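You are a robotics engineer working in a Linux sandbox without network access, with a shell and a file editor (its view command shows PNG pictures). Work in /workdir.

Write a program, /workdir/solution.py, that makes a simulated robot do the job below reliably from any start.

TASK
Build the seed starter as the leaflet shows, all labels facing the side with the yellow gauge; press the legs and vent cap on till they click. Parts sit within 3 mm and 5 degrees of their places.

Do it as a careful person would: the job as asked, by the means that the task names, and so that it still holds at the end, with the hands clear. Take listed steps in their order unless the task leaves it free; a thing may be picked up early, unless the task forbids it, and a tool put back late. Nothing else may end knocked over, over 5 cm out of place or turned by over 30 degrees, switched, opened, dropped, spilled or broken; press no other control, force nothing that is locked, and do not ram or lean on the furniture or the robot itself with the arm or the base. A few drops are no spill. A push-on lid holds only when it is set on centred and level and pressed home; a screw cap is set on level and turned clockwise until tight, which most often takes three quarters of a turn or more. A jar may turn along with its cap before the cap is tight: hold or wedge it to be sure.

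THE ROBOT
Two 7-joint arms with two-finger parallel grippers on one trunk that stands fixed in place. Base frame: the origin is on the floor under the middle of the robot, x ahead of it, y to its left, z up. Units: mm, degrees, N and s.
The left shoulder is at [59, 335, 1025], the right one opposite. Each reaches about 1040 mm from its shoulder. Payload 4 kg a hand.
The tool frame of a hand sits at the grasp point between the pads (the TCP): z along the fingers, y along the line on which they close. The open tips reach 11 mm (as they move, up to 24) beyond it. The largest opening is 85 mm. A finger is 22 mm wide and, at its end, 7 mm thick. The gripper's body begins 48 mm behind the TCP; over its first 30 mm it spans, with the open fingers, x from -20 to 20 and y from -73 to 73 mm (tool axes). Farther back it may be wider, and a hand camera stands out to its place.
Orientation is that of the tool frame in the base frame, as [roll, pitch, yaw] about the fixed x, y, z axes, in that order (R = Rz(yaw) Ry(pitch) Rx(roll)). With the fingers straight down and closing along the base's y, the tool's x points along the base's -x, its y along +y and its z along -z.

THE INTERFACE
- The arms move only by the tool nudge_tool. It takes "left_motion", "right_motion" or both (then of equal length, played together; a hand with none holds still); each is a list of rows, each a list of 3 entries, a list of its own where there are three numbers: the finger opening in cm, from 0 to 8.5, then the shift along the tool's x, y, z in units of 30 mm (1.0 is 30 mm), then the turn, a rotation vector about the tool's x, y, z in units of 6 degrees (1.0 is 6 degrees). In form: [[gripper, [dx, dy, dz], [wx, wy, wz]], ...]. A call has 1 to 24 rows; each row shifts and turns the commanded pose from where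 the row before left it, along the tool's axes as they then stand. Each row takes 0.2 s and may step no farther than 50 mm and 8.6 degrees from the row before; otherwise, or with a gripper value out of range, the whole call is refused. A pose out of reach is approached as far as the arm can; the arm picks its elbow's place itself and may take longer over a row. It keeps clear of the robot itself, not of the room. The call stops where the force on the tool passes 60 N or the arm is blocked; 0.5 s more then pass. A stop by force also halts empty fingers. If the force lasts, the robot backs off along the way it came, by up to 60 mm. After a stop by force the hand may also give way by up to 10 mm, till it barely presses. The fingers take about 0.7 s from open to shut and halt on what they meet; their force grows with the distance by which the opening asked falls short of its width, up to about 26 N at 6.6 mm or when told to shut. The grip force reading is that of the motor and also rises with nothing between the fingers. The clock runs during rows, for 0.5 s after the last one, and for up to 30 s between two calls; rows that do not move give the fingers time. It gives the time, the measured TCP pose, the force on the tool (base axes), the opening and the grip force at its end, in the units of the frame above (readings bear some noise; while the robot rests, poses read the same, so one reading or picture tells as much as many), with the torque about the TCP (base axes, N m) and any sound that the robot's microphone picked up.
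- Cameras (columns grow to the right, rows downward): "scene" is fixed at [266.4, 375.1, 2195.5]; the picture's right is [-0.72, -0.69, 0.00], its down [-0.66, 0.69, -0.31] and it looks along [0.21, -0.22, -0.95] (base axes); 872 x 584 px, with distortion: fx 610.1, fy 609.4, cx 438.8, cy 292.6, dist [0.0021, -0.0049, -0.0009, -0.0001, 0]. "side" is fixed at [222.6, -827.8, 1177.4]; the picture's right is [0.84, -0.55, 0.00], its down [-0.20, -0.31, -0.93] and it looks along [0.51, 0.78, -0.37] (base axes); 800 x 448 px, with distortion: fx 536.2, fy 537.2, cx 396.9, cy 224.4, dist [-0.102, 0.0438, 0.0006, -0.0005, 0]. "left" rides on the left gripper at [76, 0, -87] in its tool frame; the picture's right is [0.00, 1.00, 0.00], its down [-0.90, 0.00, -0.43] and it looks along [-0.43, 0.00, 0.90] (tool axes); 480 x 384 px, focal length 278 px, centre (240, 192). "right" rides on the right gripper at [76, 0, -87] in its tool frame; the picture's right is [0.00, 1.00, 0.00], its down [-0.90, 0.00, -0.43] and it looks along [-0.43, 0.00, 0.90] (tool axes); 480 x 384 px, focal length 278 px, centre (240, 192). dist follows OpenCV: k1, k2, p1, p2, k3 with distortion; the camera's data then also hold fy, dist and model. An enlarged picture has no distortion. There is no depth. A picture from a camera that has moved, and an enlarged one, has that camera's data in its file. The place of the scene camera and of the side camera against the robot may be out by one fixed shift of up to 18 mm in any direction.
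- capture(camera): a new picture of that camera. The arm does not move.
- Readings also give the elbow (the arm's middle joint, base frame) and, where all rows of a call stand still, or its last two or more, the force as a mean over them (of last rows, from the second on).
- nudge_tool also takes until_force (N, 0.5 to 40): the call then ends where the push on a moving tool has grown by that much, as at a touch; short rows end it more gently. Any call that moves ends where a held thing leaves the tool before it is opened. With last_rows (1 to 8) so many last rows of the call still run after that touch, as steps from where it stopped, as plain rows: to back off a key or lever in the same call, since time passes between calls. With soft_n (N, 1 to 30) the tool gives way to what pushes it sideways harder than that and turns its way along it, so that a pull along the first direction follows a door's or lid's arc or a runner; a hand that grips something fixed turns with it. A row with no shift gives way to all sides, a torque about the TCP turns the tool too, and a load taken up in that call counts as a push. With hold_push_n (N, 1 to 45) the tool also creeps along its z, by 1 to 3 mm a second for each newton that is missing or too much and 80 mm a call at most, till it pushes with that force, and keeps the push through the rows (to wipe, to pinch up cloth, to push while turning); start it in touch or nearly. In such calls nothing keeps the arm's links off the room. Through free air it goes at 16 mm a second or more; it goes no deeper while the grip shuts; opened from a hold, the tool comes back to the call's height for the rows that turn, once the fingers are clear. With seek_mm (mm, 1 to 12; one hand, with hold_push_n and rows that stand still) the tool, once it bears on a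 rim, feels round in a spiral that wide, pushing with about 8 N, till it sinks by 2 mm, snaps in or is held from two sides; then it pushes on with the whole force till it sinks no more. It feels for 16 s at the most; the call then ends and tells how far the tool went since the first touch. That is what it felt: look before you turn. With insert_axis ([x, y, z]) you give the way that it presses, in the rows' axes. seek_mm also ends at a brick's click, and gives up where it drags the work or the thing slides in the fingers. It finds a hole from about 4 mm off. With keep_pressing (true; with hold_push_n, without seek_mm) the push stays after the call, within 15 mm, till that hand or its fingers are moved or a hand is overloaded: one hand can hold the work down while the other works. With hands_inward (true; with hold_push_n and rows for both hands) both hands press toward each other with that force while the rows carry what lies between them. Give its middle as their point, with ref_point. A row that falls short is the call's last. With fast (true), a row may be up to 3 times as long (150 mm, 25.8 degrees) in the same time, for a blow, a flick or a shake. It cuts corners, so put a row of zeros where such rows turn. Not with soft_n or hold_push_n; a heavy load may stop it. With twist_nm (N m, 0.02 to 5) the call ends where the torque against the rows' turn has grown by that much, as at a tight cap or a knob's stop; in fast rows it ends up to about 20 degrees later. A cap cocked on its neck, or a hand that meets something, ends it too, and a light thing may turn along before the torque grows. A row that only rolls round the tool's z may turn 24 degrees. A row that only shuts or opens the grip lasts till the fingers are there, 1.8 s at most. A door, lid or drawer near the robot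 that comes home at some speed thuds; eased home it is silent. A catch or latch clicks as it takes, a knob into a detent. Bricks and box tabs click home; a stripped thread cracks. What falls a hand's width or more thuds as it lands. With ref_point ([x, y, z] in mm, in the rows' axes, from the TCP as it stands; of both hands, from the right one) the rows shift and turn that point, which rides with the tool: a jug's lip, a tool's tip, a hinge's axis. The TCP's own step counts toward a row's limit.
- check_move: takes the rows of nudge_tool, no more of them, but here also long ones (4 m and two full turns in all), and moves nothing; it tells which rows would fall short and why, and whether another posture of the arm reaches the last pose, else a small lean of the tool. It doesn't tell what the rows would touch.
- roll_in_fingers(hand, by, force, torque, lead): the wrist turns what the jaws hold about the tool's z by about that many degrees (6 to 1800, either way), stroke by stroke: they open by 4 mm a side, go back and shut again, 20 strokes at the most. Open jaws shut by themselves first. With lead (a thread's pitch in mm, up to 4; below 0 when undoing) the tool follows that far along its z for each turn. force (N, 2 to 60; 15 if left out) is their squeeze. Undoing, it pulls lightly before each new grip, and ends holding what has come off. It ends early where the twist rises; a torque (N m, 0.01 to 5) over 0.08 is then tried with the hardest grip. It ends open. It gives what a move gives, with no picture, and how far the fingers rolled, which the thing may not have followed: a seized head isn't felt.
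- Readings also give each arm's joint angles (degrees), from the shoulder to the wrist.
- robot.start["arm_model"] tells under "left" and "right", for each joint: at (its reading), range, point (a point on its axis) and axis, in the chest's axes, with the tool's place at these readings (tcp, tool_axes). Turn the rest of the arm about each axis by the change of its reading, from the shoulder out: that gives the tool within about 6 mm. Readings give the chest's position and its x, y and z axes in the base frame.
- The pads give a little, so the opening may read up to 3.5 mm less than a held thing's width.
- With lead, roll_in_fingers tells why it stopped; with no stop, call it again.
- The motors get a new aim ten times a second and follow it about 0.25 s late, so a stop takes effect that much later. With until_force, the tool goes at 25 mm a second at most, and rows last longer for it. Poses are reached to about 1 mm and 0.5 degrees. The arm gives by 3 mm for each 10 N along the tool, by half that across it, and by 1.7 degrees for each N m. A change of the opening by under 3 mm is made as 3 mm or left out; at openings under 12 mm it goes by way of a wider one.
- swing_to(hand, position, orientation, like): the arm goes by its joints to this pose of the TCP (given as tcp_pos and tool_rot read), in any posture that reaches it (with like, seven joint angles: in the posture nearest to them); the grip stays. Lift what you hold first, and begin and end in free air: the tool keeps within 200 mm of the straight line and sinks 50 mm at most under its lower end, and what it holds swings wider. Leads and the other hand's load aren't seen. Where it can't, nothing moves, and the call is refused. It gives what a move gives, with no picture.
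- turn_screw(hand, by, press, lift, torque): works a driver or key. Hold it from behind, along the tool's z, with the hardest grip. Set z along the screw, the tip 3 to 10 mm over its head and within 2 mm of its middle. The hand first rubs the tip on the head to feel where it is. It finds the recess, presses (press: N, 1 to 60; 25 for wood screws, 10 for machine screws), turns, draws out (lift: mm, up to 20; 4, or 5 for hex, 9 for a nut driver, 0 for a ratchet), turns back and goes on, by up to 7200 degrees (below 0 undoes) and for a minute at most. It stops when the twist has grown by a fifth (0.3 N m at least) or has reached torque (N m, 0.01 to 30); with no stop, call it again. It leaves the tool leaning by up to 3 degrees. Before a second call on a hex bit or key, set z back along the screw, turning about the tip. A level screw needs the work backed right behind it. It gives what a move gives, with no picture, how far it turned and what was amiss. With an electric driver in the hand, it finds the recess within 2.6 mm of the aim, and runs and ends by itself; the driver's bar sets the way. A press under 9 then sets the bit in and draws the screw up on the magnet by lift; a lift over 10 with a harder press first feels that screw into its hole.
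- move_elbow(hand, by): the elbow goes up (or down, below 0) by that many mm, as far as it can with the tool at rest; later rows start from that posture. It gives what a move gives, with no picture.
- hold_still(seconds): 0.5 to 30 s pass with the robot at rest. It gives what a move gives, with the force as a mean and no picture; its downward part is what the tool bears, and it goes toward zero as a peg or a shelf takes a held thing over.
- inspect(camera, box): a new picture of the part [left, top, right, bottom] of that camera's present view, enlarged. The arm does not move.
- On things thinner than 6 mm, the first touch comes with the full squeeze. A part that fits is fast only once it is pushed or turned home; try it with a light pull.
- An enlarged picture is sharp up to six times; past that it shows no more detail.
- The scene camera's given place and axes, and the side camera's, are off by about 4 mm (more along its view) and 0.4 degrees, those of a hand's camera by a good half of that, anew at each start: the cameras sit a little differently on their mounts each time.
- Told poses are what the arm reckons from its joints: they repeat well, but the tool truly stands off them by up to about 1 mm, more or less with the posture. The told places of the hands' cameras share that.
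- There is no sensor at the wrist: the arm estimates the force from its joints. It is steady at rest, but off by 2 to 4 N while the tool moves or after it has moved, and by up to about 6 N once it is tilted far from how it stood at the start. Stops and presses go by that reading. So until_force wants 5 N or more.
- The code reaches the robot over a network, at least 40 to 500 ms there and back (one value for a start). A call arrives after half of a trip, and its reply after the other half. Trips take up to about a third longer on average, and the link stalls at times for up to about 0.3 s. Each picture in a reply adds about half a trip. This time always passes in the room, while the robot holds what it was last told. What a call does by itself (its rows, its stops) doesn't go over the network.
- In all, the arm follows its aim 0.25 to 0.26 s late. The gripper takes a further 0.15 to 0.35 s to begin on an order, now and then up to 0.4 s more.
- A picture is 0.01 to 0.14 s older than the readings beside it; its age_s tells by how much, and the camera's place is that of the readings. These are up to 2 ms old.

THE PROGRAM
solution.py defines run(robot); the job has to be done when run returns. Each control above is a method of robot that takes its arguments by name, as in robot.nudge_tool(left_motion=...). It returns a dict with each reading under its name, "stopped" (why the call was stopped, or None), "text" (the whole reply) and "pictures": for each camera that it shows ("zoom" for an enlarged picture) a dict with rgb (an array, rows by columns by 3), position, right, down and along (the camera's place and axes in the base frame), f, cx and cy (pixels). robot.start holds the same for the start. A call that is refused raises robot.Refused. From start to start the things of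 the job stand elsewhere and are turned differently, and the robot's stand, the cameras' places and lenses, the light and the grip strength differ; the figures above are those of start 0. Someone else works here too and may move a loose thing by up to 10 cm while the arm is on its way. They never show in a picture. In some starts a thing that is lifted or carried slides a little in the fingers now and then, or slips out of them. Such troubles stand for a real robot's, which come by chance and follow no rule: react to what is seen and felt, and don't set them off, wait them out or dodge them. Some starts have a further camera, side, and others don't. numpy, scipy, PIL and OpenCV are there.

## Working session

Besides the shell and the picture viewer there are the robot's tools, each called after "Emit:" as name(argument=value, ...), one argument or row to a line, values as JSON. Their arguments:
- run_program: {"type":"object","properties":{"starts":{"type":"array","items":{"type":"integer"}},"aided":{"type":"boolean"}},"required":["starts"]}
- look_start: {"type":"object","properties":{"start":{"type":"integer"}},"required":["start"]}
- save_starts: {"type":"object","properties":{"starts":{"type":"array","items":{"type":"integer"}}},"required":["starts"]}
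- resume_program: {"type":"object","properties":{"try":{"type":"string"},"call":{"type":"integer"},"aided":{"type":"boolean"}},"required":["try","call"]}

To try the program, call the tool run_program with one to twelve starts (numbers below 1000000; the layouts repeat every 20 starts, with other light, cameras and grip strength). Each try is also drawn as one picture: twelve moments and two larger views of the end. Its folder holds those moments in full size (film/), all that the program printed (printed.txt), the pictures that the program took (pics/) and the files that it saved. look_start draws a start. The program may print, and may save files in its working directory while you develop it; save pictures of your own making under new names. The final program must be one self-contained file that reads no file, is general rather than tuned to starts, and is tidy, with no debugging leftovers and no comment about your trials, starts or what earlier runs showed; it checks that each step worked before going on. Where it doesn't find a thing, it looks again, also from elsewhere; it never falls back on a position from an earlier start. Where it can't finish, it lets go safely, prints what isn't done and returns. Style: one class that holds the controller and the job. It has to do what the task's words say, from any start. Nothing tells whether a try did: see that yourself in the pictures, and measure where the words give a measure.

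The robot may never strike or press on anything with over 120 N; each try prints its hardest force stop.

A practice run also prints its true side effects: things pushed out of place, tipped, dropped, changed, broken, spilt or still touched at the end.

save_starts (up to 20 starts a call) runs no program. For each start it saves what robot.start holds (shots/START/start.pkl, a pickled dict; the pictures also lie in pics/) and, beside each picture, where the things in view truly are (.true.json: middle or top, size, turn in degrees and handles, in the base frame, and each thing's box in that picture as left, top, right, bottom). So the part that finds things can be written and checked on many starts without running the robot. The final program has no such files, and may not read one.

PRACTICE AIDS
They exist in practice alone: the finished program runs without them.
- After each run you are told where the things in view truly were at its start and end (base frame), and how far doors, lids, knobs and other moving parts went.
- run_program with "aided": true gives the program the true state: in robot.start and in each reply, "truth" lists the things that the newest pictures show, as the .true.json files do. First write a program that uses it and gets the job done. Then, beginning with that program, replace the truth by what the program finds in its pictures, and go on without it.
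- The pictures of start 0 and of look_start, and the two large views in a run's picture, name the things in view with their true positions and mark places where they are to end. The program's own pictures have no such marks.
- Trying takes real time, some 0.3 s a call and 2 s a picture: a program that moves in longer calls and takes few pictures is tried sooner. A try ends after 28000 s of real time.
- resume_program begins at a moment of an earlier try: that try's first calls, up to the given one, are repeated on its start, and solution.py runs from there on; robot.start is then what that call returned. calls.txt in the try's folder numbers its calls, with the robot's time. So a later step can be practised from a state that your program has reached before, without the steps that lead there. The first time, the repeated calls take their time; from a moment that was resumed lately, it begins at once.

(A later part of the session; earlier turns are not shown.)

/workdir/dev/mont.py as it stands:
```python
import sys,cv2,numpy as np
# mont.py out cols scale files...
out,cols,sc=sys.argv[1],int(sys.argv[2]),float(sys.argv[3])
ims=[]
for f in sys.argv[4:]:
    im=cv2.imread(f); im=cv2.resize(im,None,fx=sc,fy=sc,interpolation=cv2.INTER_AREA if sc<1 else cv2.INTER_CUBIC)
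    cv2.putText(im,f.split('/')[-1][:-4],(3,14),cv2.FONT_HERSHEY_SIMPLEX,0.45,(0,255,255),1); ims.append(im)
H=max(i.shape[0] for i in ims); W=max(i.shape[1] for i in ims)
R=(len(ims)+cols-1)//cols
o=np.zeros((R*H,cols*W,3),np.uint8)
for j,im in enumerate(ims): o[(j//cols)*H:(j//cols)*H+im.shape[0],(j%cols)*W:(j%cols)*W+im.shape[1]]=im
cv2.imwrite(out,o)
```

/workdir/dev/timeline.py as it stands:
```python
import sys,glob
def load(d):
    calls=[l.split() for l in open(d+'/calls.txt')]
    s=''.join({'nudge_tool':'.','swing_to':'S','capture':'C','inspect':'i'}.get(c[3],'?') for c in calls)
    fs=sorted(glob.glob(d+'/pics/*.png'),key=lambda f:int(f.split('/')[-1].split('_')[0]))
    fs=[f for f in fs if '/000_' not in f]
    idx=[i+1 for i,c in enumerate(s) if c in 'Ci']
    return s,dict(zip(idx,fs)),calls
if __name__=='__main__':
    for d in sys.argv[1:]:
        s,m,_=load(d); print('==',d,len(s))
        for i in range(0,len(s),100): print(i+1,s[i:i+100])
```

```bash
cd /workdir && sed -n 900,1500p solution.py
```

```text
        """The commonest light colour of a top view."""
        logs = logs[np.isfinite(logs[..., 0])]
        light = logs.mean(1)
        return np.median(logs[light > np.percentile(light, 70) - 0.25], axis=0)

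    def spot(self, pictures, area, kinds):
        """Likely poses of things of these kinds in an area of the table, best first."""
        views = {height: self.top_view(pictures, area, self.table + height)
                 for height in {0}.union(*(SIGHTS[kind].heights for kind in kinds))}
        if np.isfinite(views[0]).sum() < 3000:
            return {kind: [] for kind in kinds}
        table = self.table_colour(views[0])
        spots = {}
        for kind in kinds:
            mask = np.ones(views[0].shape[:2], np.float32)
            for height in SIGHTS[kind].heights:
                red, green, blue = np.moveaxis(views[height] - table, -1, 0)
                mask *= SIGHTS[kind].colour(red - green, blue - (red + green) / 2,
                                            (red + green + blue) / 3)
            spots[kind] = [(area[0] + 2 * column, area[1] + 2 * row, yaw)
                           for row, column, yaw in self.matches(mask, kind)]
        return spots

    @staticmethod
    def matches(mask, kind):
        """Cells and yaws at which a thing's plan fills the mask and its surroundings do not."""
        look = SIGHTS[kind]
        radius = max(np.linalg.norm(plan, axis=1).max() for plan in look.plan)
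        half = int(radius / 2) + 6
        yaws = np.arange(0, look.period, 6 if radius > 60 else 15)
        best, best_yaw = np.full(mask.shape, -1, np.float32), np.zeros(mask.shape)
        for yaw in yaws:
            stencil = np.zeros((2 * half + 1, 2 * half + 1), np.float32)
            for plans, value in ((look.plan, 1), (look.holes, 0)):
                for plan in plans:
                    corners = (carried(upright((0, 0, 0), yaw), plan)[:, :2] / 2 + half) * 16
                    cv2.fillConvexPoly(stencil, corners.astype(np.int32), value, shift=4)
            around = (cv2.dilate(stencil, np.ones((9, 9))) - cv2.dilate(stencil, np.ones((3, 3))))
            match = cv2.filter2D(mask, -1, stencil / stencil.sum() - 0.8 * around / around.sum(),
                                 borderType=cv2.BORDER_CONSTANT)
            best_yaw[match > best] = yaw
            best = np.maximum(best, match)
        found = []
        while best.max() > look.least and len(found) < COUNTS[kind] + 3:
            row, column = np.unravel_index(best.argmax(), best.shape)
            found.append((row, column, best_yaw[row, column]))
            cv2.circle(best, (int(column), int(row)), int(radius * 0.35), -1, -1)
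        return found

    def recognise(self, pictures, kind, spot):
        """A thing of this kind at a spot of the table, with the score of its outlines."""
        x, y, yaw = spot
        if kind == "leg":
            guesses = [lying((x, y, self.table + 8), yaw + turn, 50) for turn in (90, -90)]
        else:
            guesses = [upright((x, y, self.table + (13 if kind == "deck" else 0)), yaw)]
        pose, score = max((self.fit(pictures, kind, guess, spread_of(kind)) for guess in guesses),
                          key=lambda found: found[1])
        if kind == "pot":
            pose = self.along_slot(pictures, pose)
        return part(kind, pose, score=score)

    def orient(self, pictures, thing):
        """Settles what a thing's outlines leave open about the way that it is turned."""
        roll = wrapped(2 * azimuth(thing.pose[2, :3])) / 2
        if thing.kind == "pot":
            thing.pose = self.along_slot(pictures, thing.pose)
        elif thing.kind == "cap":
            thing.pose = self.holes_on_top(pictures, thing.pose)
        elif thing.kind in LABEL_ORDER and 45 < tilt_of(thing.pose) < 135 and abs(roll) < 12:
            # So slight a roll is an error of sight, and so is a place under the table's top.
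            pose = thing.pose @ upright((0, 0, 0), roll)
            thing.pose = raised(pose, max(self.table + 1 - middle_of(thing)[2], 0))

    def along_slot(self, pictures, pose):
        """A pot's pose, turned so that its dark slot lies along its y axis."""
        line = np.c_[np.zeros(8), [-9, -8, -7, -6, 6, 7, 8, 9], np.full(8, 57.0)]

        def lightness(turned):
            points = carried(turned, line)
            return sum(np.log(self.sample(picture, self.project(picture, points)[0][None])
                              + 8).mean() for picture in pictures
                       if self.in_sight(picture, carried(pose, [(0, 0, 57)]))[0])
        return min((pose, pose @ upright((0, 0, 0), 90)), key=lightness)

    def holes_on_top(self, pictures, pose):
        """A cap's pose, overturned if its holes show on its foot or are missing from its top."""
        height = SHAPES["cap"].height
        other = overturned(pose, height)

        def speckle(face):
            points, total = carried(face, ring(10, height)), 0
            for picture in pictures:
                facing = unit(picture.pose[:3, 3] - points[0]) @ face[:3, 2]
                light = np.log(self.sample(picture, self.project(picture, points)[0][None]) + 8)
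                if facing > 0.3 and self.in_sight(picture, points).all():
                    total += facing * (abs(np.diff(light[0, :, 1])).mean() - 0.2)
            return total
        return max((pose, other), key=speckle)

    def standing(self):
        """All known things that are in no hand."""
        held = [load.thing for load in self.load.values() if load]
        return [thing for thing in self.things if not any(thing is each for each in held)]

    def screens(self, thing):
        """What may hide a thing from a camera; of the dome only the chimney does."""
        return [(other.pose, SHAPES[other.kind].boxes[-1 if other.kind == "dome" else 0:])
                for other in self.things
                if other is not thing and np.linalg.norm(other.pose - thing.pose) < 300]

    def views(self, hands, point, distance):
        """Hands with poses and their strain, clear of all things, that look at a point."""
        distance += self.summit() - self.table - CHIMNEY_TOP
        tools = np.array([tool_pose(point, heading, lean) @ pose_at(
            -carried(CAMERA_MOUNT, (0, -0.15 * distance, distance)))
            for heading in range(-180, 180, 15) for lean in (0, 12, 25, 38, 50)])
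        return [(hand, tool, cost) for hand in hands
                for cost, tool in zip(self.strain(hand, tools), tools)
                if cost < 3 and self.aloft(hand, tool)[2, 3] < tool[2, 3] + 5]

    def look_from(self, hand, tool, points):
        """Takes an empty hand to a pose and gives its picture of some points."""
        self.give_way(hand)
        self.grip[hand] = 85.0
        self.travel(hand, tool)
        return self.close_up(hand, points, 0)

    def sight_tray(self, hand):
        """Pictures of the tray from several sides, each with the pegs and their pixels."""
        arm = azimuth(self.tray.pose[:3, 3] - self.shoulder[hand])
        pegs = np.array([(x, y, 13.6) for x, y in PEG_PLACES])
        sightings = []
        for turn, lean in ((0, 25), (-55, 25), (-100, 0), (55, 25), (100, 0)):
            guess = self.tray.pose
            options = self.views([hand], guess[:3, 3], 285)
            self.require(options, "reaching over the tray")
            _, tool, _ = min(options, key=lambda option: option[2] + (
                (self.heading(hand, option[1]) - arm - turn) / 15) ** 2
                + ((180 - tilt_of(option[1]) - lean) / 20) ** 2)
            picture = self.look_from(hand, tool, carried(guess, ring(250, 0)))
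            spots = self.spot([picture], np.tile(guess[:2, 3], 2) + (-200, -240, 200, 240),
                              ["tray"])["tray"]
            if not spots:
                continue
            pose = self.recognise([picture], "tray", spots[0]).pose
            pose, score = self.fit([picture], "tray", pose, (2, 2, 5, 0.4, 0.4, 1))
            if pose[:3, 0] @ guess[:3, 0] < 0:
                pose = pose @ upright((0, 0, 0), 180)
            if score > 0.6:
                self.tray.pose = upright(pose[:3, 3], turn_of(pose)[2])
                seen = pegs[self.in_sight(picture, carried(pose, pegs))]
                sightings.append((picture, seen, self.project(picture, carried(pose, seen))[0]))
        self.require(len(sightings) > 2, "finding the tray")
        self.note_white([each[0] for each in sightings])
        return sightings

    def sight_pads(self, pictures):
        """A hand camera's view of its own pads, with points on them and their pixels."""
        views = [Record(**{**vars(picture), "pose": CAMERA_MOUNT, "told": CAMERA_MOUNT,
                           "screens": [(np.eye(4), SHAPES["pads"].boxes)]}) for picture in pictures]
        pose, score = self.fit(views, "pads", np.eye(4), (2.5, 2.5, 2.5, 0.2, 0.2, 0.4), np.eye(4))
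        self.require(score > 0.4, "seeing the fingers")
        points = np.array(list(product((-10, 10), (-43, 43), [7])))
        return views[0], points, self.project(views[0], carried(pose, points))[0]

    def calibrate(self):
        """Finds the tray's pose, the table's height and how each hand's camera sits."""
        trays = {hand: self.sight_tray(hand) for hand in HANDS}
        pads = [self.sight_pads([each[0] for each in trays[hand]]) for hand in HANDS]

        def miss(picture, points, pixels):
            picture.pose = picture.told @ self.camera_error[picture.camera]
            return self.project(picture, points)[0] - pixels

        def misses(values):
            self.table = values[2]
            self.tray.pose = upright(values[:3], values[3])
            errors = values[4:].reshape(2, 2, 3)
            self.camera_error.update(zip(HANDS, (pose_at(*error) for error in errors)))
            found = [errors / [[2.3], [0.25]]] + [miss(*each) / 0.4 for each in pads]
            for picture, pegs, pixels in trays["left"] + trays["right"]:
                # The arm's own error shifts a whole picture, which tells less than its shape.
                off = miss(picture, carried(self.tray.pose, pegs), pixels)
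                found.append((off - 0.7 * off.mean(0)) / 0.5)
            return np.concatenate([each.ravel() for each in found])
        first = np.r_[self.tray.pose[:3, 3], turn_of(self.tray.pose)[2], np.zeros(12)]
        misses(least_squares(misses, first, loss="soft_l1").x)

    def gauge_side(self, pictures, tray):
        """The tray's pose, turned so that the yellow gauge lies towards its -x."""
        def yellowness(pose):
            middle = carried(pose, (-100, 0, 0))
            view = self.top_view(pictures, np.tile(middle[:2], 2) + (-25, -25, 25, 25),
                                 self.table + 25)
            return np.nansum(np.maximum(view[..., 1] - view[..., 2] - 0.6, 0))
        return max((tray, tray @ upright((0, 0, 0), 180)), key=yellowness)

    def bench(self):
        """The part of the table that the job takes up."""
        return np.tile(self.tray.pose[:2, 3], 2) + (-260, -660, 400, 660)

    def scene_pictures(self):
        """The scene camera's view of the bench in enlarged pieces."""
        for hand in HANDS:
            self.park(hand)
        whole = self.capture("scene")
        area = self.bench()
        grid = np.array([(x, y, self.table) for x in np.linspace(*area[::2], 12)
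                         for y in np.linspace(*area[1::2], 24)])
        pixels, depth = self.project(whole, grid[self.in_sight(whole, grid)])
        size = np.array(whole.rgb.shape[1::-1])
        tile = size * min(whole.focal[0] / np.median(depth), 1.0)
        low, high = np.maximum(pixels.min(0) - 8, 0), np.minimum(pixels.max(0) + 8, size)
        counts = np.maximum(np.ceil((high - low - tile) / (0.92 * tile)), 0).astype(int) + 1
        corners = [np.minimum(corner, size - tile)
                   for corner in product(*map(np.linspace, low, high - tile, counts))]
        return [self.enlarge("scene", corner, corner + tile) for corner in corners
                if ((pixels > corner) & (pixels < corner + tile)).all(1).sum() > 2]

    def find_tray(self):
        """Locates the tray and makes all three cameras agree about it."""
        for hand in HANDS:
            self.park(hand)
        whole = self.capture("scene")
        area = (250, -500, 1050, 500)
        spots = self.spot([whole], area, ["tray"])["tray"]
        for point in product((550, 750), (-150, 150), [self.table]):
            spots = spots or self.spot(self.look_round(point, 300, 1), area, ["tray"])["tray"]
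        self.require(spots, "finding the tray")
        seen = upright((*spots[0][:2], self.table), wrapped(2 * spots[0][2]) / 2)
        self.tray = part("tray", seen, loose=False)
        self.things = [self.tray]
        self.calibrate()
        for hand in HANDS:
            self.park(hand)
        pixels, _ = self.project(whole, carried(seen, oblong(140, 180, 0)))
        close = [self.enlarge("scene", np.maximum(pixels.min(0), 0), pixels.max(0))]
        for spread in ((7, 7, 12, 0.3, 0.3, 3), (1, 1, 8, 0.2, 0.2, 0.5)):
            seen, _ = self.fit(close, "tray", seen, spread)
        self.camera_error["scene"] = self.tray.pose @ inverse(seen)
        close[0].pose = self.camera_error["scene"] @ close[0].told
        self.tray.pose = self.gauge_side(close, self.tray.pose)
        self.note_white(close)

    def note_white(self, pictures):
        """Notes how the table round the tray shows in a camera, as a standard for colours."""
        area = np.tile(self.tray.pose[:2, 3], 2) + (-190, -280, 150, 280)
        self.white[pictures[0].camera] = self.table_colour(
            self.top_view(pictures, area, self.table))

    def has_room(self, thing):
        """Whether a thing's core is clear of all other known things."""
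        corners = SHAPES[thing.kind].corners.reshape(-1, 3)
        core = 0.5 * (corners + corners.mean(0))
        points = carried(raised(thing.pose, SINKAGE), [*core, core.mean(0)])
        return self.gap(points, self.standing()).min() > 0

    def take_stock(self, pictures, area, kinds):
        """Adds the loose things that the pictures show and that are not known yet."""
        for kind, spots in self.spot(pictures, area, kinds).items():
            missing = self.missing(kind)
            found = [self.recognise(pictures, kind, spot) for spot in spots if missing]
            for thing in sorted(found, key=lambda thing: -thing.score):
                if missing and thing.score > SIGHTS[kind].sure and self.has_room(thing):
                    self.things.append(thing)
                    missing -= 1

    def missing(self, kind):
        return COUNTS[kind] - sum(thing.kind == kind for thing in self.things)

    def forget(self, thing):
        """Takes a thing off the list, and with the rack the labels in it."""
        self.things = [other for other in self.things
                       if other is not thing and not (thing.kind == "rack" and other.slot)]
< truncated lines 276-346 >
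...ose, SHAPES[thing.kind].boxes, MADE_OF[thing.kind]))
            if thing.kind == "pot":
                solids.append((thing.pose, np.array([box(25, 25, 60, 61.2)]), "soil"))
        solids.append((self.tray.pose, np.array([box(5, 24, 0, 31, (-101, 0))]), "yellow"))
        for pose, boxes, name in solids:
            corners = self.project(picture, carried(pose, skin(boxes, 500)))[0] / 2
            (left, top), (right, bottom) = np.clip([corners.min(0), corners.max(0) + 2], 0,
                                                   width).astype(int)
            window = np.s_[top:bottom, left:right]
            hit = crossing(boxes, carried(inverse(pose), eye), rays[window] @ pose[:3, :3])
            material[window][hit < depth[window]] = names.index(name)
            depth[window] = np.minimum(depth[window], hit)
        return (each.repeat(2, 0).repeat(2, 1)[:height, :width] for each in (depth, material))

    def tints(self, picture):
        """A picture's colours in the terms of MATERIALS."""
        red, green, blue = np.moveaxis(np.log(picture.rgb + 8) - self.white[picture.camera], -1, 0)
        return np.dstack([red - green, blue - (red + green) / 2, (red + green + blue) / 3])

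    def evidence(self, picture, kind):
        """Maps that are 1 where a part's colours show unexplained and -1 where they don't show."""
        tints = self.tints(picture)
        shown = np.argmin([(((tints - mean) / spread) ** 2).sum(-1)
                           for mean, spread in MATERIALS.values()], 0)
        depth, known = self.expected(picture)
        scale = picture.focal[0] / np.median(depth)
        disc = cv2.getStructuringElement(cv2.MORPH_ELLIPSE, (2 * int(2.5 * scale) + 1,) * 2)
        maps = []
        for name in (MADE_OF[kind], "soil")[:1 + (kind == "pot")]:
            number = list(MATERIALS).index(name)
            mask = cv2.morphologyEx((shown == number).astype(np.uint8), cv2.MORPH_CLOSE, disc)
            explained = cv2.dilate((known == number).astype(np.uint8), disc)
            maps.append(np.where(mask, 1.0 - explained, -1.0).astype(np.float32))
        return Record(picture=picture, maps=np.array(maps), depth=depth, scale=scale)

    def clues(self, pictures, kind):
        """Places on the bench where a part's colour shows unexplained, likeliest first."""
        found, area = [], self.bench() + (60, 0, -150, 0)
        last = self.trail.get(kind, self.tray)
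        if kind == "dome":
            return [np.r_[middle_of(last)[:2], self.table + 80]]
        size = np.sort(np.ptp(SHAPES[kind].points, axis=0))[1] / 3
        for picture in pictures:
            view = self.evidence(picture, kind)
            mask = np.maximum(view.maps, 0).max(0)
            peaks = (cv2.GaussianBlur(mask, (0, 0), size * view.scale)
                     - cv2.blur(mask, (int(14 * size * view.scale),) * 2))
            for _ in range(12):
                row, column = np.unravel_index(peaks.argmax(), peaks.shape)
                point = carried(picture.pose, view.depth[row, column] * np.r_[
                    ((column, row) - picture.centre) / picture.focal, 1])
                away = np.hypot(*(point - last.pose[:3, 3])[:2])
                if (peaks[row, column] > 0.12 and point[2] < self.table + 170
                        and (point[:2] > area[:2]).all() and (point[:2] < area[2:]).all()):
                    found.append((away / 400 - peaks[row, column], len(found), point))
                cv2.circle(peaks, (int(column), int(row)), int(5 * size * view.scale), 0, -1)
        return [point for _, _, point in sorted(found)]

    def backing(self, view, maps, points, layers=0):
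        """The evidence at points; none where something known hides them."""
        pixels, depth = self.project(view.picture, points)
        size = np.array(view.depth.shape[::-1])
        column, row = np.moveaxis(np.clip(pixels + 0.5, 0, size - 1).astype(int), -1, 0)
        seen = ((pixels > 0) & (pixels < size - 1)).all(-1) & (depth < view.depth[row, column] + 9)
        return maps[layers, row, column] * seen

    def cover(self, views, blurred, kind, middles, turns):
        """For each trial pose, how much of the part's area lies on its colours."""
        hull = patches(kind)
        across = turns.as_matrix().transpose(0, 2, 1).astype(np.float32)
        points, normals = hull.points @ across + middles[:, None], hull.normals @ across
        total = -np.maximum(self.table - 2 - points[..., 2].min(1), 0) / 40
        for view, maps in zip(views, blurred):
            facing = normals @ unit(view.picture.pose[:3, 3] - middles)[..., None]
            total = total + 4 / len(views) * np.mean(
                np.maximum(facing[..., 0], 0) * self.backing(view, maps, points, hull.soil), 1)
        return total

    def match_colours(self, pictures, kind, point):
        """Poses near a point at which a part covers its colours in all pictures, best first."""
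        views = [self.evidence(picture, kind) for picture in pictures]
        chance, size = self.chance, radius_of(kind)

        def blurred(width):
            """The maps, widened first so that a thing seen edge-on does not fade out."""
            return [np.array([cv2.GaussianBlur(
                cv2.dilate(each, np.ones((2 * int(0.7 * width * view.scale) + 1,) * 2)), (0, 0),
                width * view.scale) for each in view.maps]) for view in views]
        middles = (chance.uniform((-1, -1, 0), (1, 1, 1), (60000, 3)) * (30 + size, 30 + size, 170)
                   + (*point[:2], self.table))
        rough = blurred(size / 8)
        merit = sum(self.backing(view, maps.max(0)[None] + 0.5, middles)
                    for view, maps in zip(views, rough))
        middles = middles[np.argsort(-merit)[:500]].repeat(6, 0)
        turns = Rotation.random(len(middles), random_state=chance)
        best = np.argsort(-self.cover(views, rough, kind, middles, turns))[:48]
        middles, turns = middles[best], turns[best]
        for share in np.repeat((1, 0.6, 0.35, 0.2, 0.1, 0.05), 3):
            steps = chance.normal(size=(len(middles), 24, 6)) * share
            steps[:, 0] = 0
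            steps = steps.reshape(-1, 6)
            index = np.arange(len(middles)).repeat(24)
            middles = middles[index] + steps[:, :3] * size / 6
            turns = Rotation.from_rotvec(steps[:, 3:] * 0.35) * turns[index]
            merit = self.cover(views, blurred(size * share / 12), kind, middles, turns)
            best = merit.reshape(-1, 24).argmax(1) + np.arange(0, len(merit), 24)
            best = best[np.argsort(-merit[best])[:max(len(best) - 2, 1)]]
            middles, turns = middles[best], turns[best]
        return merit[best[0]], [
            pose_at(middle, turn) @ pose_at((0, 0, -SHAPES[kind].height / 2))
            for middle, turn in zip(middles, turns.as_rotvec(degrees=True))]

    def chimney_near(self, pictures, point):
        """The place near a point at which all pictures show a white patch like the chimney."""
        across = np.arange(-200, 201, 5)
        places = np.stack(np.meshgrid(point[0] + across, point[1] + across,
                                      self.table + np.arange(85, 200, 5)), -1)
        places = places.reshape(len(across), -1, 3)
        merit = -np.linalg.norm((places - point)[..., :2], axis=-1) / 70
        for picture in pictures:
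            tints = self.tints(picture)
            mask = np.float32((abs(tints - MATERIALS["white"][0])[..., :2] < 0.04).all(-1)
                              & (tints[..., 2] > 0.08))
            pixels, depth = self.project(picture, places)
            scale = picture.focal[0] / np.median(depth)
            peaks = (cv2.GaussianBlur(mask, (0, 0), 10 * scale)
                     - cv2.blur(mask, (int(90 * scale),) * 2))
            merit += np.log(np.maximum(self.sample(Record(rgb=peaks), pixels), 0) + 0.03)
        return places.reshape(-1, 3)[merit.argmax()]

    def likely_poses(self, pictures, kind, point):
        """Guesses at the pose of a part near a point, and how far they may be out."""
        if kind == "dome":
            # It has no colour to go by, but hangs under its chimney.
            chimney = self.chimney_near(pictures, point)
            return [pose_at(chimney, (x, y, 0)) @ upright((0, 0, -CAP_LEVEL), yaw) for x, y, yaw in
                    product((0, -15, 15), (0, -15, 15), range(0, 180, 20))], (7, 7, 8, 5, 5, 6)
        merit, poses = self.match_colours(pictures, kind, point)
        guesses = []
        for pose in poses if merit > 0.15 else ():
            if len(guesses) < 6 and all(pose[:3, 2] @ other[:3, 2] < 0.98 for other in guesses):
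                guesses += [pose, overturned(pose, SHAPES[kind].height)]
        if kind in LABEL_ORDER:
            # Colours hardly tell how a label is rolled; most often it lies on a face.
            guesses += [pose @ upright((0, 0, 0), azimuth(pose[2, :3])) for pose in guesses]
        if kind == "leg":
            # Its pin shows so little that colours may be out by the pin's length.
            guesses += [pose @ pose_at((0, 0, z)) for pose in guesses for z in (-10, 10)]
        if kind == "deck":
            # It is too broad to flip over, and colours may be out by one of its windows.
            guesses = [pose @ pose_at((0, y, 0)) for pose in guesses if pose[2, 2] > 0
                       for y in (0, -60, 60)]
        return guesses, (1.5, 1.5, 1.5, 3, 3, 3)

    def identify(self, pictures, kind, point):
        """The part that the pictures show near a point, however it lies, or None."""
        guesses, spread = self.likely_poses(pictures, kind, point)
        screens = [(raised(pose, -SINKAGE), boxes)
                   for pose, boxes in self.screens(part(kind, upright(point)))]
        thing = None
        for guess in guesses:
            pose, score = self.fit(pictures, kind, guess, spread, None, screens)
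            score -= max(self.table - 2 - carried(pose, SHAPES[kind].points)[:, 2].min(), 0) / 10
            if score > (thing.score if thing else 0.5):
                thing = part(kind, pose, exact=True, stray=True, score=score)
        if thing:
            self.orient(pictures, thing)
        return thing

    def shows_colour(self, pictures, thing):
        """Whether a part's colours back its outlines, which clutter alone can feign."""
        views = [self.evidence(picture, thing.kind) for picture in pictures]
        cover = self.cover(views, [view.maps for view in views], thing.kind, middle_of(thing)[None],
                           Rotation.from_matrix(thing.pose[None, :3, :3]))
        return thing.score + cover[0] > 0.88

    def look_round(self, point, radius, count):
        """Hand pictures of a place, each from a side that differs from those before."""
        around = ring(radius, 0) + point
        screens = self.screens(part(None, upright(point)))
        options = []
        for hand, tool, cost in self.views(HANDS, point, 230 + 0.6 * radius):
            view = self.view_from(hand, tool, 85)
            seen = self.in_sight(view, ring(20, 10)[::4] + point, screens).mean()
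            options.append(Record(hand=hand, tool=tool, side=unit(view.pose[:3, 3] - point),
                                  cost=cost + 5 * (1 - seen)))
        pictures, sides = [], []

        def demerit(option):
            apart = angle_between(np.array(sides or [UP]), option.side).min()
            return (option.cost + 2 * self.parked[option.hand]
                    + (max(40 - apart, 0) / 4 if sides else apart / 8))
        while options and len(pictures) < count:
            best = min(options, key=demerit)
            options = [option for option in options if option.side @ best.side < 0.99]
            sides.append(best.side)
            pictures.append(self.look_from(best.hand, best.tool, np.r_[around, around + 40 * UP]))
        return pictures

    def examine(self, kind, point):
        """Looks at a place from three sides and adds the part that shows there, if any."""
        pictures = self.look_round(point, 40 + radius_of(kind), 3)
        thing = len(pictures) > 1 and self.identify(pictures, kind, point)
        if (thing and (kind == "dome" or self.shows_colour(pictures, thing))
                and (kind in ("deck", "dome", "cap") or self.has_room(thing))):
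            self.things.append(thing)

    def glances(self, kind):
        """Pictures in which a missing part may show: of its last place, then of the whole bench."""
        last = self.trail.get(kind)
        if last and not last.stray:
            yield self.look_round(np.r_[middle_of(last)[:2], self.table + 20], 200, 1)
        pictures = self.survey()
        if kind in LABEL_ORDER:
            self.read_rack()
        yield pictures
        for y, x in product((-440, -220, 0, 220, 440), (-90, 90)):
            point = self.tray.pose[:3, 3] + (x, y, 0)
            pictures = self.look_round(point, 200, 1)
            if pictures and kind in SIGHTS:
                self.take_stock(pictures, np.tile(point[:2], 2) + (-250, -250, 250, 250), [kind])
            yield pictures

    def search(self, kind):
        """Looks for the missing parts of a kind till all are known or no place is left."""
        if kind in LABEL_ORDER and self.missing("rack"):
            self.survey()
            self.read_rack()
        visited = []
        for pictures in self.glances(kind) if self.missing(kind) else ():
            for point in self.clues(pictures, kind)[:4] if self.missing(kind) else ():
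                if self.missing(kind) and all(np.linalg.norm(point - other) > 40
                                              for other in visited):
                    visited.append(point)
                    self.examine(kind, point)
            if not self.missing(kind):
                return

    # ------------------------------------------------------------------------ choosing grasps

    def strain(self, hand, tools):
        """How hard poses are for an arm with its elbow up; infinite where it cannot."""
        wrist = self.wrist(hand, tools)
        span = np.linalg.norm(wrist, axis=-1)
        droop = np.arccos(np.clip((span ** 2 + FOREARM ** 2 - UPPER_ARM ** 2)
                                  / (2 * span * FOREARM), -1, 1))
        pitch = (np.arcsin(wrist[..., 2] / span) - droop)[..., None]
        outward = unit(wrist * (1, 1, 0))
        forearm, across = np.cos(pitch) * outward + np.sin(pitch) * UP, np.cross(UP, outward)
        hinge = unit(np.cross(forearm, tools[..., :3, 2]))
        roll, bend, twist = (angle_between(*pair) for pair in (
            (hinge, across), (forearm, tools[..., :3, 2]), (hinge, -tools[..., :3, 1])))
        excess = [(span - 680) / 30, (380 - span) / 50, (roll - 55) / 15, (bend - 95) / 10,
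                  (28 - bend) / 10, (twist - 90) / 40]
        able = ((span < LONGEST_SPAN - 2) & (span > 290) & (roll < 90) & (bend < 112)
                & (twist < 155))
```

```bash
cd /workdir && sed -n 535,625p runs/055_start142/calls.txt | cut -c1-60 | paste - - - ; ls runs/055_start142/pics | grep png | tail -70 | tr '\n' ' '; cat dev/span.py; ls dev
```

```text
535 1127.4 s inspect	536 1135.3 s nudge_tool	537 1136.4 s nudge_tool
538 1137.3 s nudge_tool	539 1137.7 s capture	540 1141.1 s nudge_tool
541 1141.3 s inspect	542 1142.7 s nudge_tool	543 1142.9 s inspect
544 1146.2 s nudge_tool	545 1146.5 s inspect	546 1151.5 s nudge_tool
547 1151.7 s inspect	548 1163.0 s nudge_tool	549 1173.7 s swing_to
550 1173.9 s capture	551 1174.2 s inspect	552 1174.5 s inspect
553 1174.9 s inspect	554 1175.2 s inspect	555 1183.2 s nudge_tool
556 1184.3 s nudge_tool	557 1185.2 s nudge_tool	558 1185.4 s capture
559 1188.8 s nudge_tool	560 1189.0 s inspect	561 1190.4 s nudge_tool
562 1191.3 s nudge_tool	563 1191.5 s inspect	564 1194.9 s nudge_tool
565 1195.1 s inspect	566 1200.2 s nudge_tool	567 1200.4 s inspect
568 1210.4 s nudge_tool	569 1220.6 s swing_to	570 1220.8 s capture
571 1221.1 s inspect	572 1221.4 s inspect	573 1221.7 s inspect
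574 1222.0 s inspect	575 1230.1 s nudge_tool	576 1231.3 s nudge_tool
577 1232.3 s nudge_tool	578 1232.5 s capture	579 1233.5 s nudge_tool
580 1236.9 s nudge_tool	581 1237.1 s inspect	582 1238.5 s nudge_tool
583 1238.7 s inspect	584 1242.1 s nudge_tool	585 1242.3 s inspect
586 1247.4 s nudge_tool	587 1247.6 s inspect	588 1257.5 s nudge_tool
589 1266.2 s swing_to	590 1266.4 s capture	591 1266.6 s inspect
592 1267.0 s inspect	593 1267.2 s inspect	594 1267.7 s inspect
595 1276.0 s nudge_tool	596 1277.1 s nudge_tool	597 1278.0 s nudge_tool
598 1278.2 s capture	599 1279.2 s nudge_tool	600 1282.6 s nudge_tool
601 1282.7 s inspect	602 1284.3 s nudge_tool	603 1284.5 s inspect
604 1287.9 s nudge_tool	605 1288.8 s nudge_tool	606 1289.0 s inspect
607 1294.0 s nudge_tool	608 1294.9 s nudge_tool	609 1295.1 s inspect
610 1305.3 s nudge_tool	611 1315.0 s swing_to	612 1315.2 s capture
613 1315.5 s inspect	614 1315.7 s inspect	615 1316.0 s inspect
616 1316.3 s inspect	617 1324.2 s nudge_tool	618 1325.3 s nudge_tool
619 1326.2 s nudge_tool	620 1326.4 s capture	621 1329.9 s nudge_tool
622 1330.1 s inspect	623 1331.5 s nudge_tool	624 1331.7 s inspect
625 1335.0 s nudge_tool		
612_zoom.png 615_zoom.png 617_zoom.png 619_zoom.png 622_scene.png 623_zoom.png 624_zoom.png 625_zoom.png 626_zoom.png 630_left.png 633_zoom.png 635_zoom.png 637_zoom.png 639_zoom.png 642_scene.png 643_zoom.png 644_zoom.png 645_zoom.png 646_zoom.png 650_left.png 653_zoom.png 655_zoom.png 658_zoom.png 661_zoom.png 664_scene.png 665_zoom.png 666_zoom.png 667_zoom.png 668_zoom.png 672_left.png 674_zoom.png 676_zoom.png 678_zoom.png 680_zoom.png 683_scene.png 684_zoom.png 685_zoom.png 686_zoom.png 687_zoom.png 691_left.png 693_zoom.png 695_zoom.png 697_zoom.png 699_zoom.png 702_scene.png 703_zoom.png 704_zoom.png 705_zoom.png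 706_zoom.png 710_left.png 712_zoom.png 714_zoom.png 716_zoom.png 718_zoom.png 721_scene.png 722_zoom.png 723_zoom.png 724_zoom.png 725_zoom.png 729_left.png 731_zoom.png 733_zoom.png 735_zoom.png 737_zoom.png 740_scene.png 741_zoom.png 742_zoom.png 743_zoom.png 744_zoom.png 747_left.png import sys,subprocess
sys.path.insert(0,'/workdir/dev')
from timeline import load
d,a,b=sys.argv[1],int(sys.argv[2]),int(sys.argv[3]); cols=sys.argv[4] if len(sys.argv)>4 else '6'; sc=sys.argv[5] if len(sys.argv)>5 else '0.62'
st,m,_=load(d); ks=[k for k in m if a<=k<=b]
print(' '.join(f"{k}:{m[k].split('/')[-1][:-4]}" for k in ks))
subprocess.run(['python','/workdir/dev/mont.py','/tmp/span.png',cols,sc]+[m[k] for k in ks])
ba.py
base.py
build.py
colors.py
dimlib.py
dims.py
dims2.py
dims3.py
dims4.py
env.py
ev.sh
gripview.py
hook.py
last.sh
mkresume.py
mont.py
offline.py
ortho.py
refine.py
solution_029.py
solution_final1.py
solution_final2.py
solution_final3.py
solution_final4.py
solution_final5.py
span.py
sub.py
t_95.py
t_95b.py
t_95c.py
t_99.py
t_99b.py
t_cap.py
t_cap2.py
t_capseat.py
t_chim.py
t_chim2.py
t_col.py
t_col2.py
t_dome.py
t_dome2.py
t_feat.py
t_id.py
t_id2.py
t_id3.py
t_id4.py
t_id5.py
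t_inhand.py
t_legs.py
t_none.py
t_ph2.py
t_phantom.py
t_plan.py
t_press.py
t_rack2.py
t_rack3.py
t_refit.py
t_reg.py
t_scene.py
t_slide.py
t_stock.py
t_straw.py
t_stuck.py
t_stuck2.py
t_stuck3.py
tail.py
timeline.py
x_cap.py
x_dome.py
x_doubt.py
x_drop.py
x_drop2.py
x_drop3.py
x_edge.py
x_few.py
x_flat.py
x_lab.py
x_one.py
x_stop.py
x_survey.py
```

```bash
cd /workdir && sed -n 1174,1248p solution.py; python dev/span.py runs/055_start142 505 556 5 0.6
```

```text
                       if other is not thing and not (thing.kind == "rack" and other.slot)]
        self.trail[thing.kind] = thing

    def survey(self):
        """Finds the loose things with the scene camera and forgets those that are gone."""
        pictures = self.scene_pictures()
        for thing in self.standing():
            if thing.loose and thing.kind in SIGHTS and not thing.stray:
                pose, score = self.fit(pictures, thing.kind, thing.pose, spread_of(thing.kind),
                                       screens=self.screens(thing))
                if score < SIGHTS[thing.kind].sure:
                    self.forget(thing)
                elif np.linalg.norm(pose - thing.pose) > 2.2 * spread_of(thing.kind)[0]:
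                    thing.pose, thing.exact = pose, False
        self.take_stock(pictures, self.bench(), [kind for kind in SIGHTS if kind != "tray"])
        return pictures

    def read_rack(self):
        """Looks at the rack and notes which label stands in which of its slots."""
        if self.missing("rack"):
            return
        rack = self.loose("rack")[0]

        def awkwardness(tool, cost):
            slant = np.degrees(np.arcsin((tool @ CAMERA_MOUNT)[:3, 2] @ rack.pose[:3, 0]))
            return cost + ((abs(slant) - 30) / 8) ** 2 + 4 * (tool[:3, 1] @ rack.pose[:3, 0]) ** 2
        options = self.views(HANDS, carried(rack.pose, (0, 0, 50)), 270)
        if not options:
            return
        hand, tool, _ = min(options, key=lambda option: awkwardness(*option[1:]))
        picture = self.look_from(hand, tool, carried(rack.pose, skin([box(33, 126, 0, 95)], 500)))
        if not self.refit(picture, rack, (5, 7, 0.5, 0.2, 0.2, 2)):
            self.forget(rack)
            return
        self.things = [thing for thing in self.things if not thing.slot]
        self.fill_rack(rack)
        for place in RACK_PLACES:
            foot = rack.pose @ pose_at((0, place, RACK_FLOOR))
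            face = carried(foot, list(product([0], (-7, -6, 6, 7), (50, 60, 70))))
            red, green, blue = np.median(np.log(self.sample(
                picture, self.project(picture, face)[0][None]) + 8)[0], axis=0)
            tints = red - green - 0.5, green - blue - 0.55, blue - red - 0.2
            kind = LABEL_ORDER[np.argmax(tints)]
            _, score = self.fit([picture], kind, foot, (1.5, 2, 0.5, 1, 2, 2),
                                screens=[(rack.pose, SHAPES["rack"].boxes)])
            if score > 0.7 and self.missing(kind) and self.gap(
                    carried(foot, [(0, 0, 60)]), self.standing())[0] > 8:
                self.things.append(part(kind, foot, exact=True, slot=place))

    def fill_rack(self, rack):
        """Labels in the rack go by their slots, since they lean till they are gripped."""
        rack.pose = upright((*middle_of(rack)[:2], self.table),
                            wrapped(2 * azimuth(rack.pose[:3, 0])) / 2)
        for label in self.things:
            if label.slot:
                label.pose = rack.pose @ pose_at((0, label.slot, RACK_FLOOR))

    # ---------------------------------------------------------- finding parts in any position

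    def expected(self, picture):
        """For each pixel, the depth and the material of what is known to be there."""
        height, width = picture.rgb.shape[:2]
        pixels = np.stack(np.meshgrid(np.arange(0.5, width, 2), np.arange(0.5, height, 2)), -1)
        rays = np.dstack([(pixels - picture.centre) / picture.focal,
                          np.ones(pixels.shape[:2])]) @ picture.pose[:3, :3].T
        eye = picture.pose[:3, 3]
        depth = (self.table - eye[2]) / np.minimum(rays[..., 2], -0.01)
        material = np.zeros(depth.shape, int)
        names = list(MATERIALS)
        solids = [(pose, boxes + np.repeat((-2, 2), 3), "slate") for pose, boxes in picture.screens]
        for thing in self.standing():
            solids.append((thing.pose, SHAPES[thing.kind].boxes, MADE_OF[thing.kind]))
            if thing.kind == "pot":
                solids.append((thing.pose, np.array([box(25, 25, 60, 61.2)]), "soil"))
        solids.append((self.tray.pose, np.array([box(5, 24, 0, 31, (-101, 0))]), "yellow"))
505:557_zoom 507:559_zoom 509:561_zoom 512:564_scene 513:565_zoom 514:566_zoom 515:567_zoom 516:568_zoom 520:572_left 522:574_zoom 524:576_zoom 526:578_zoom 528:580_zoom 531:583_scene 532:584_zoom 533:585_zoom 534:586_zoom 535:587_zoom 539:591_left 541:593_zoom 543:595_zoom 545:597_zoom 547:599_zoom 550:602_scene 551:603_zoom 552:604_zoom 553:605_zoom 554:606_zoom
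```

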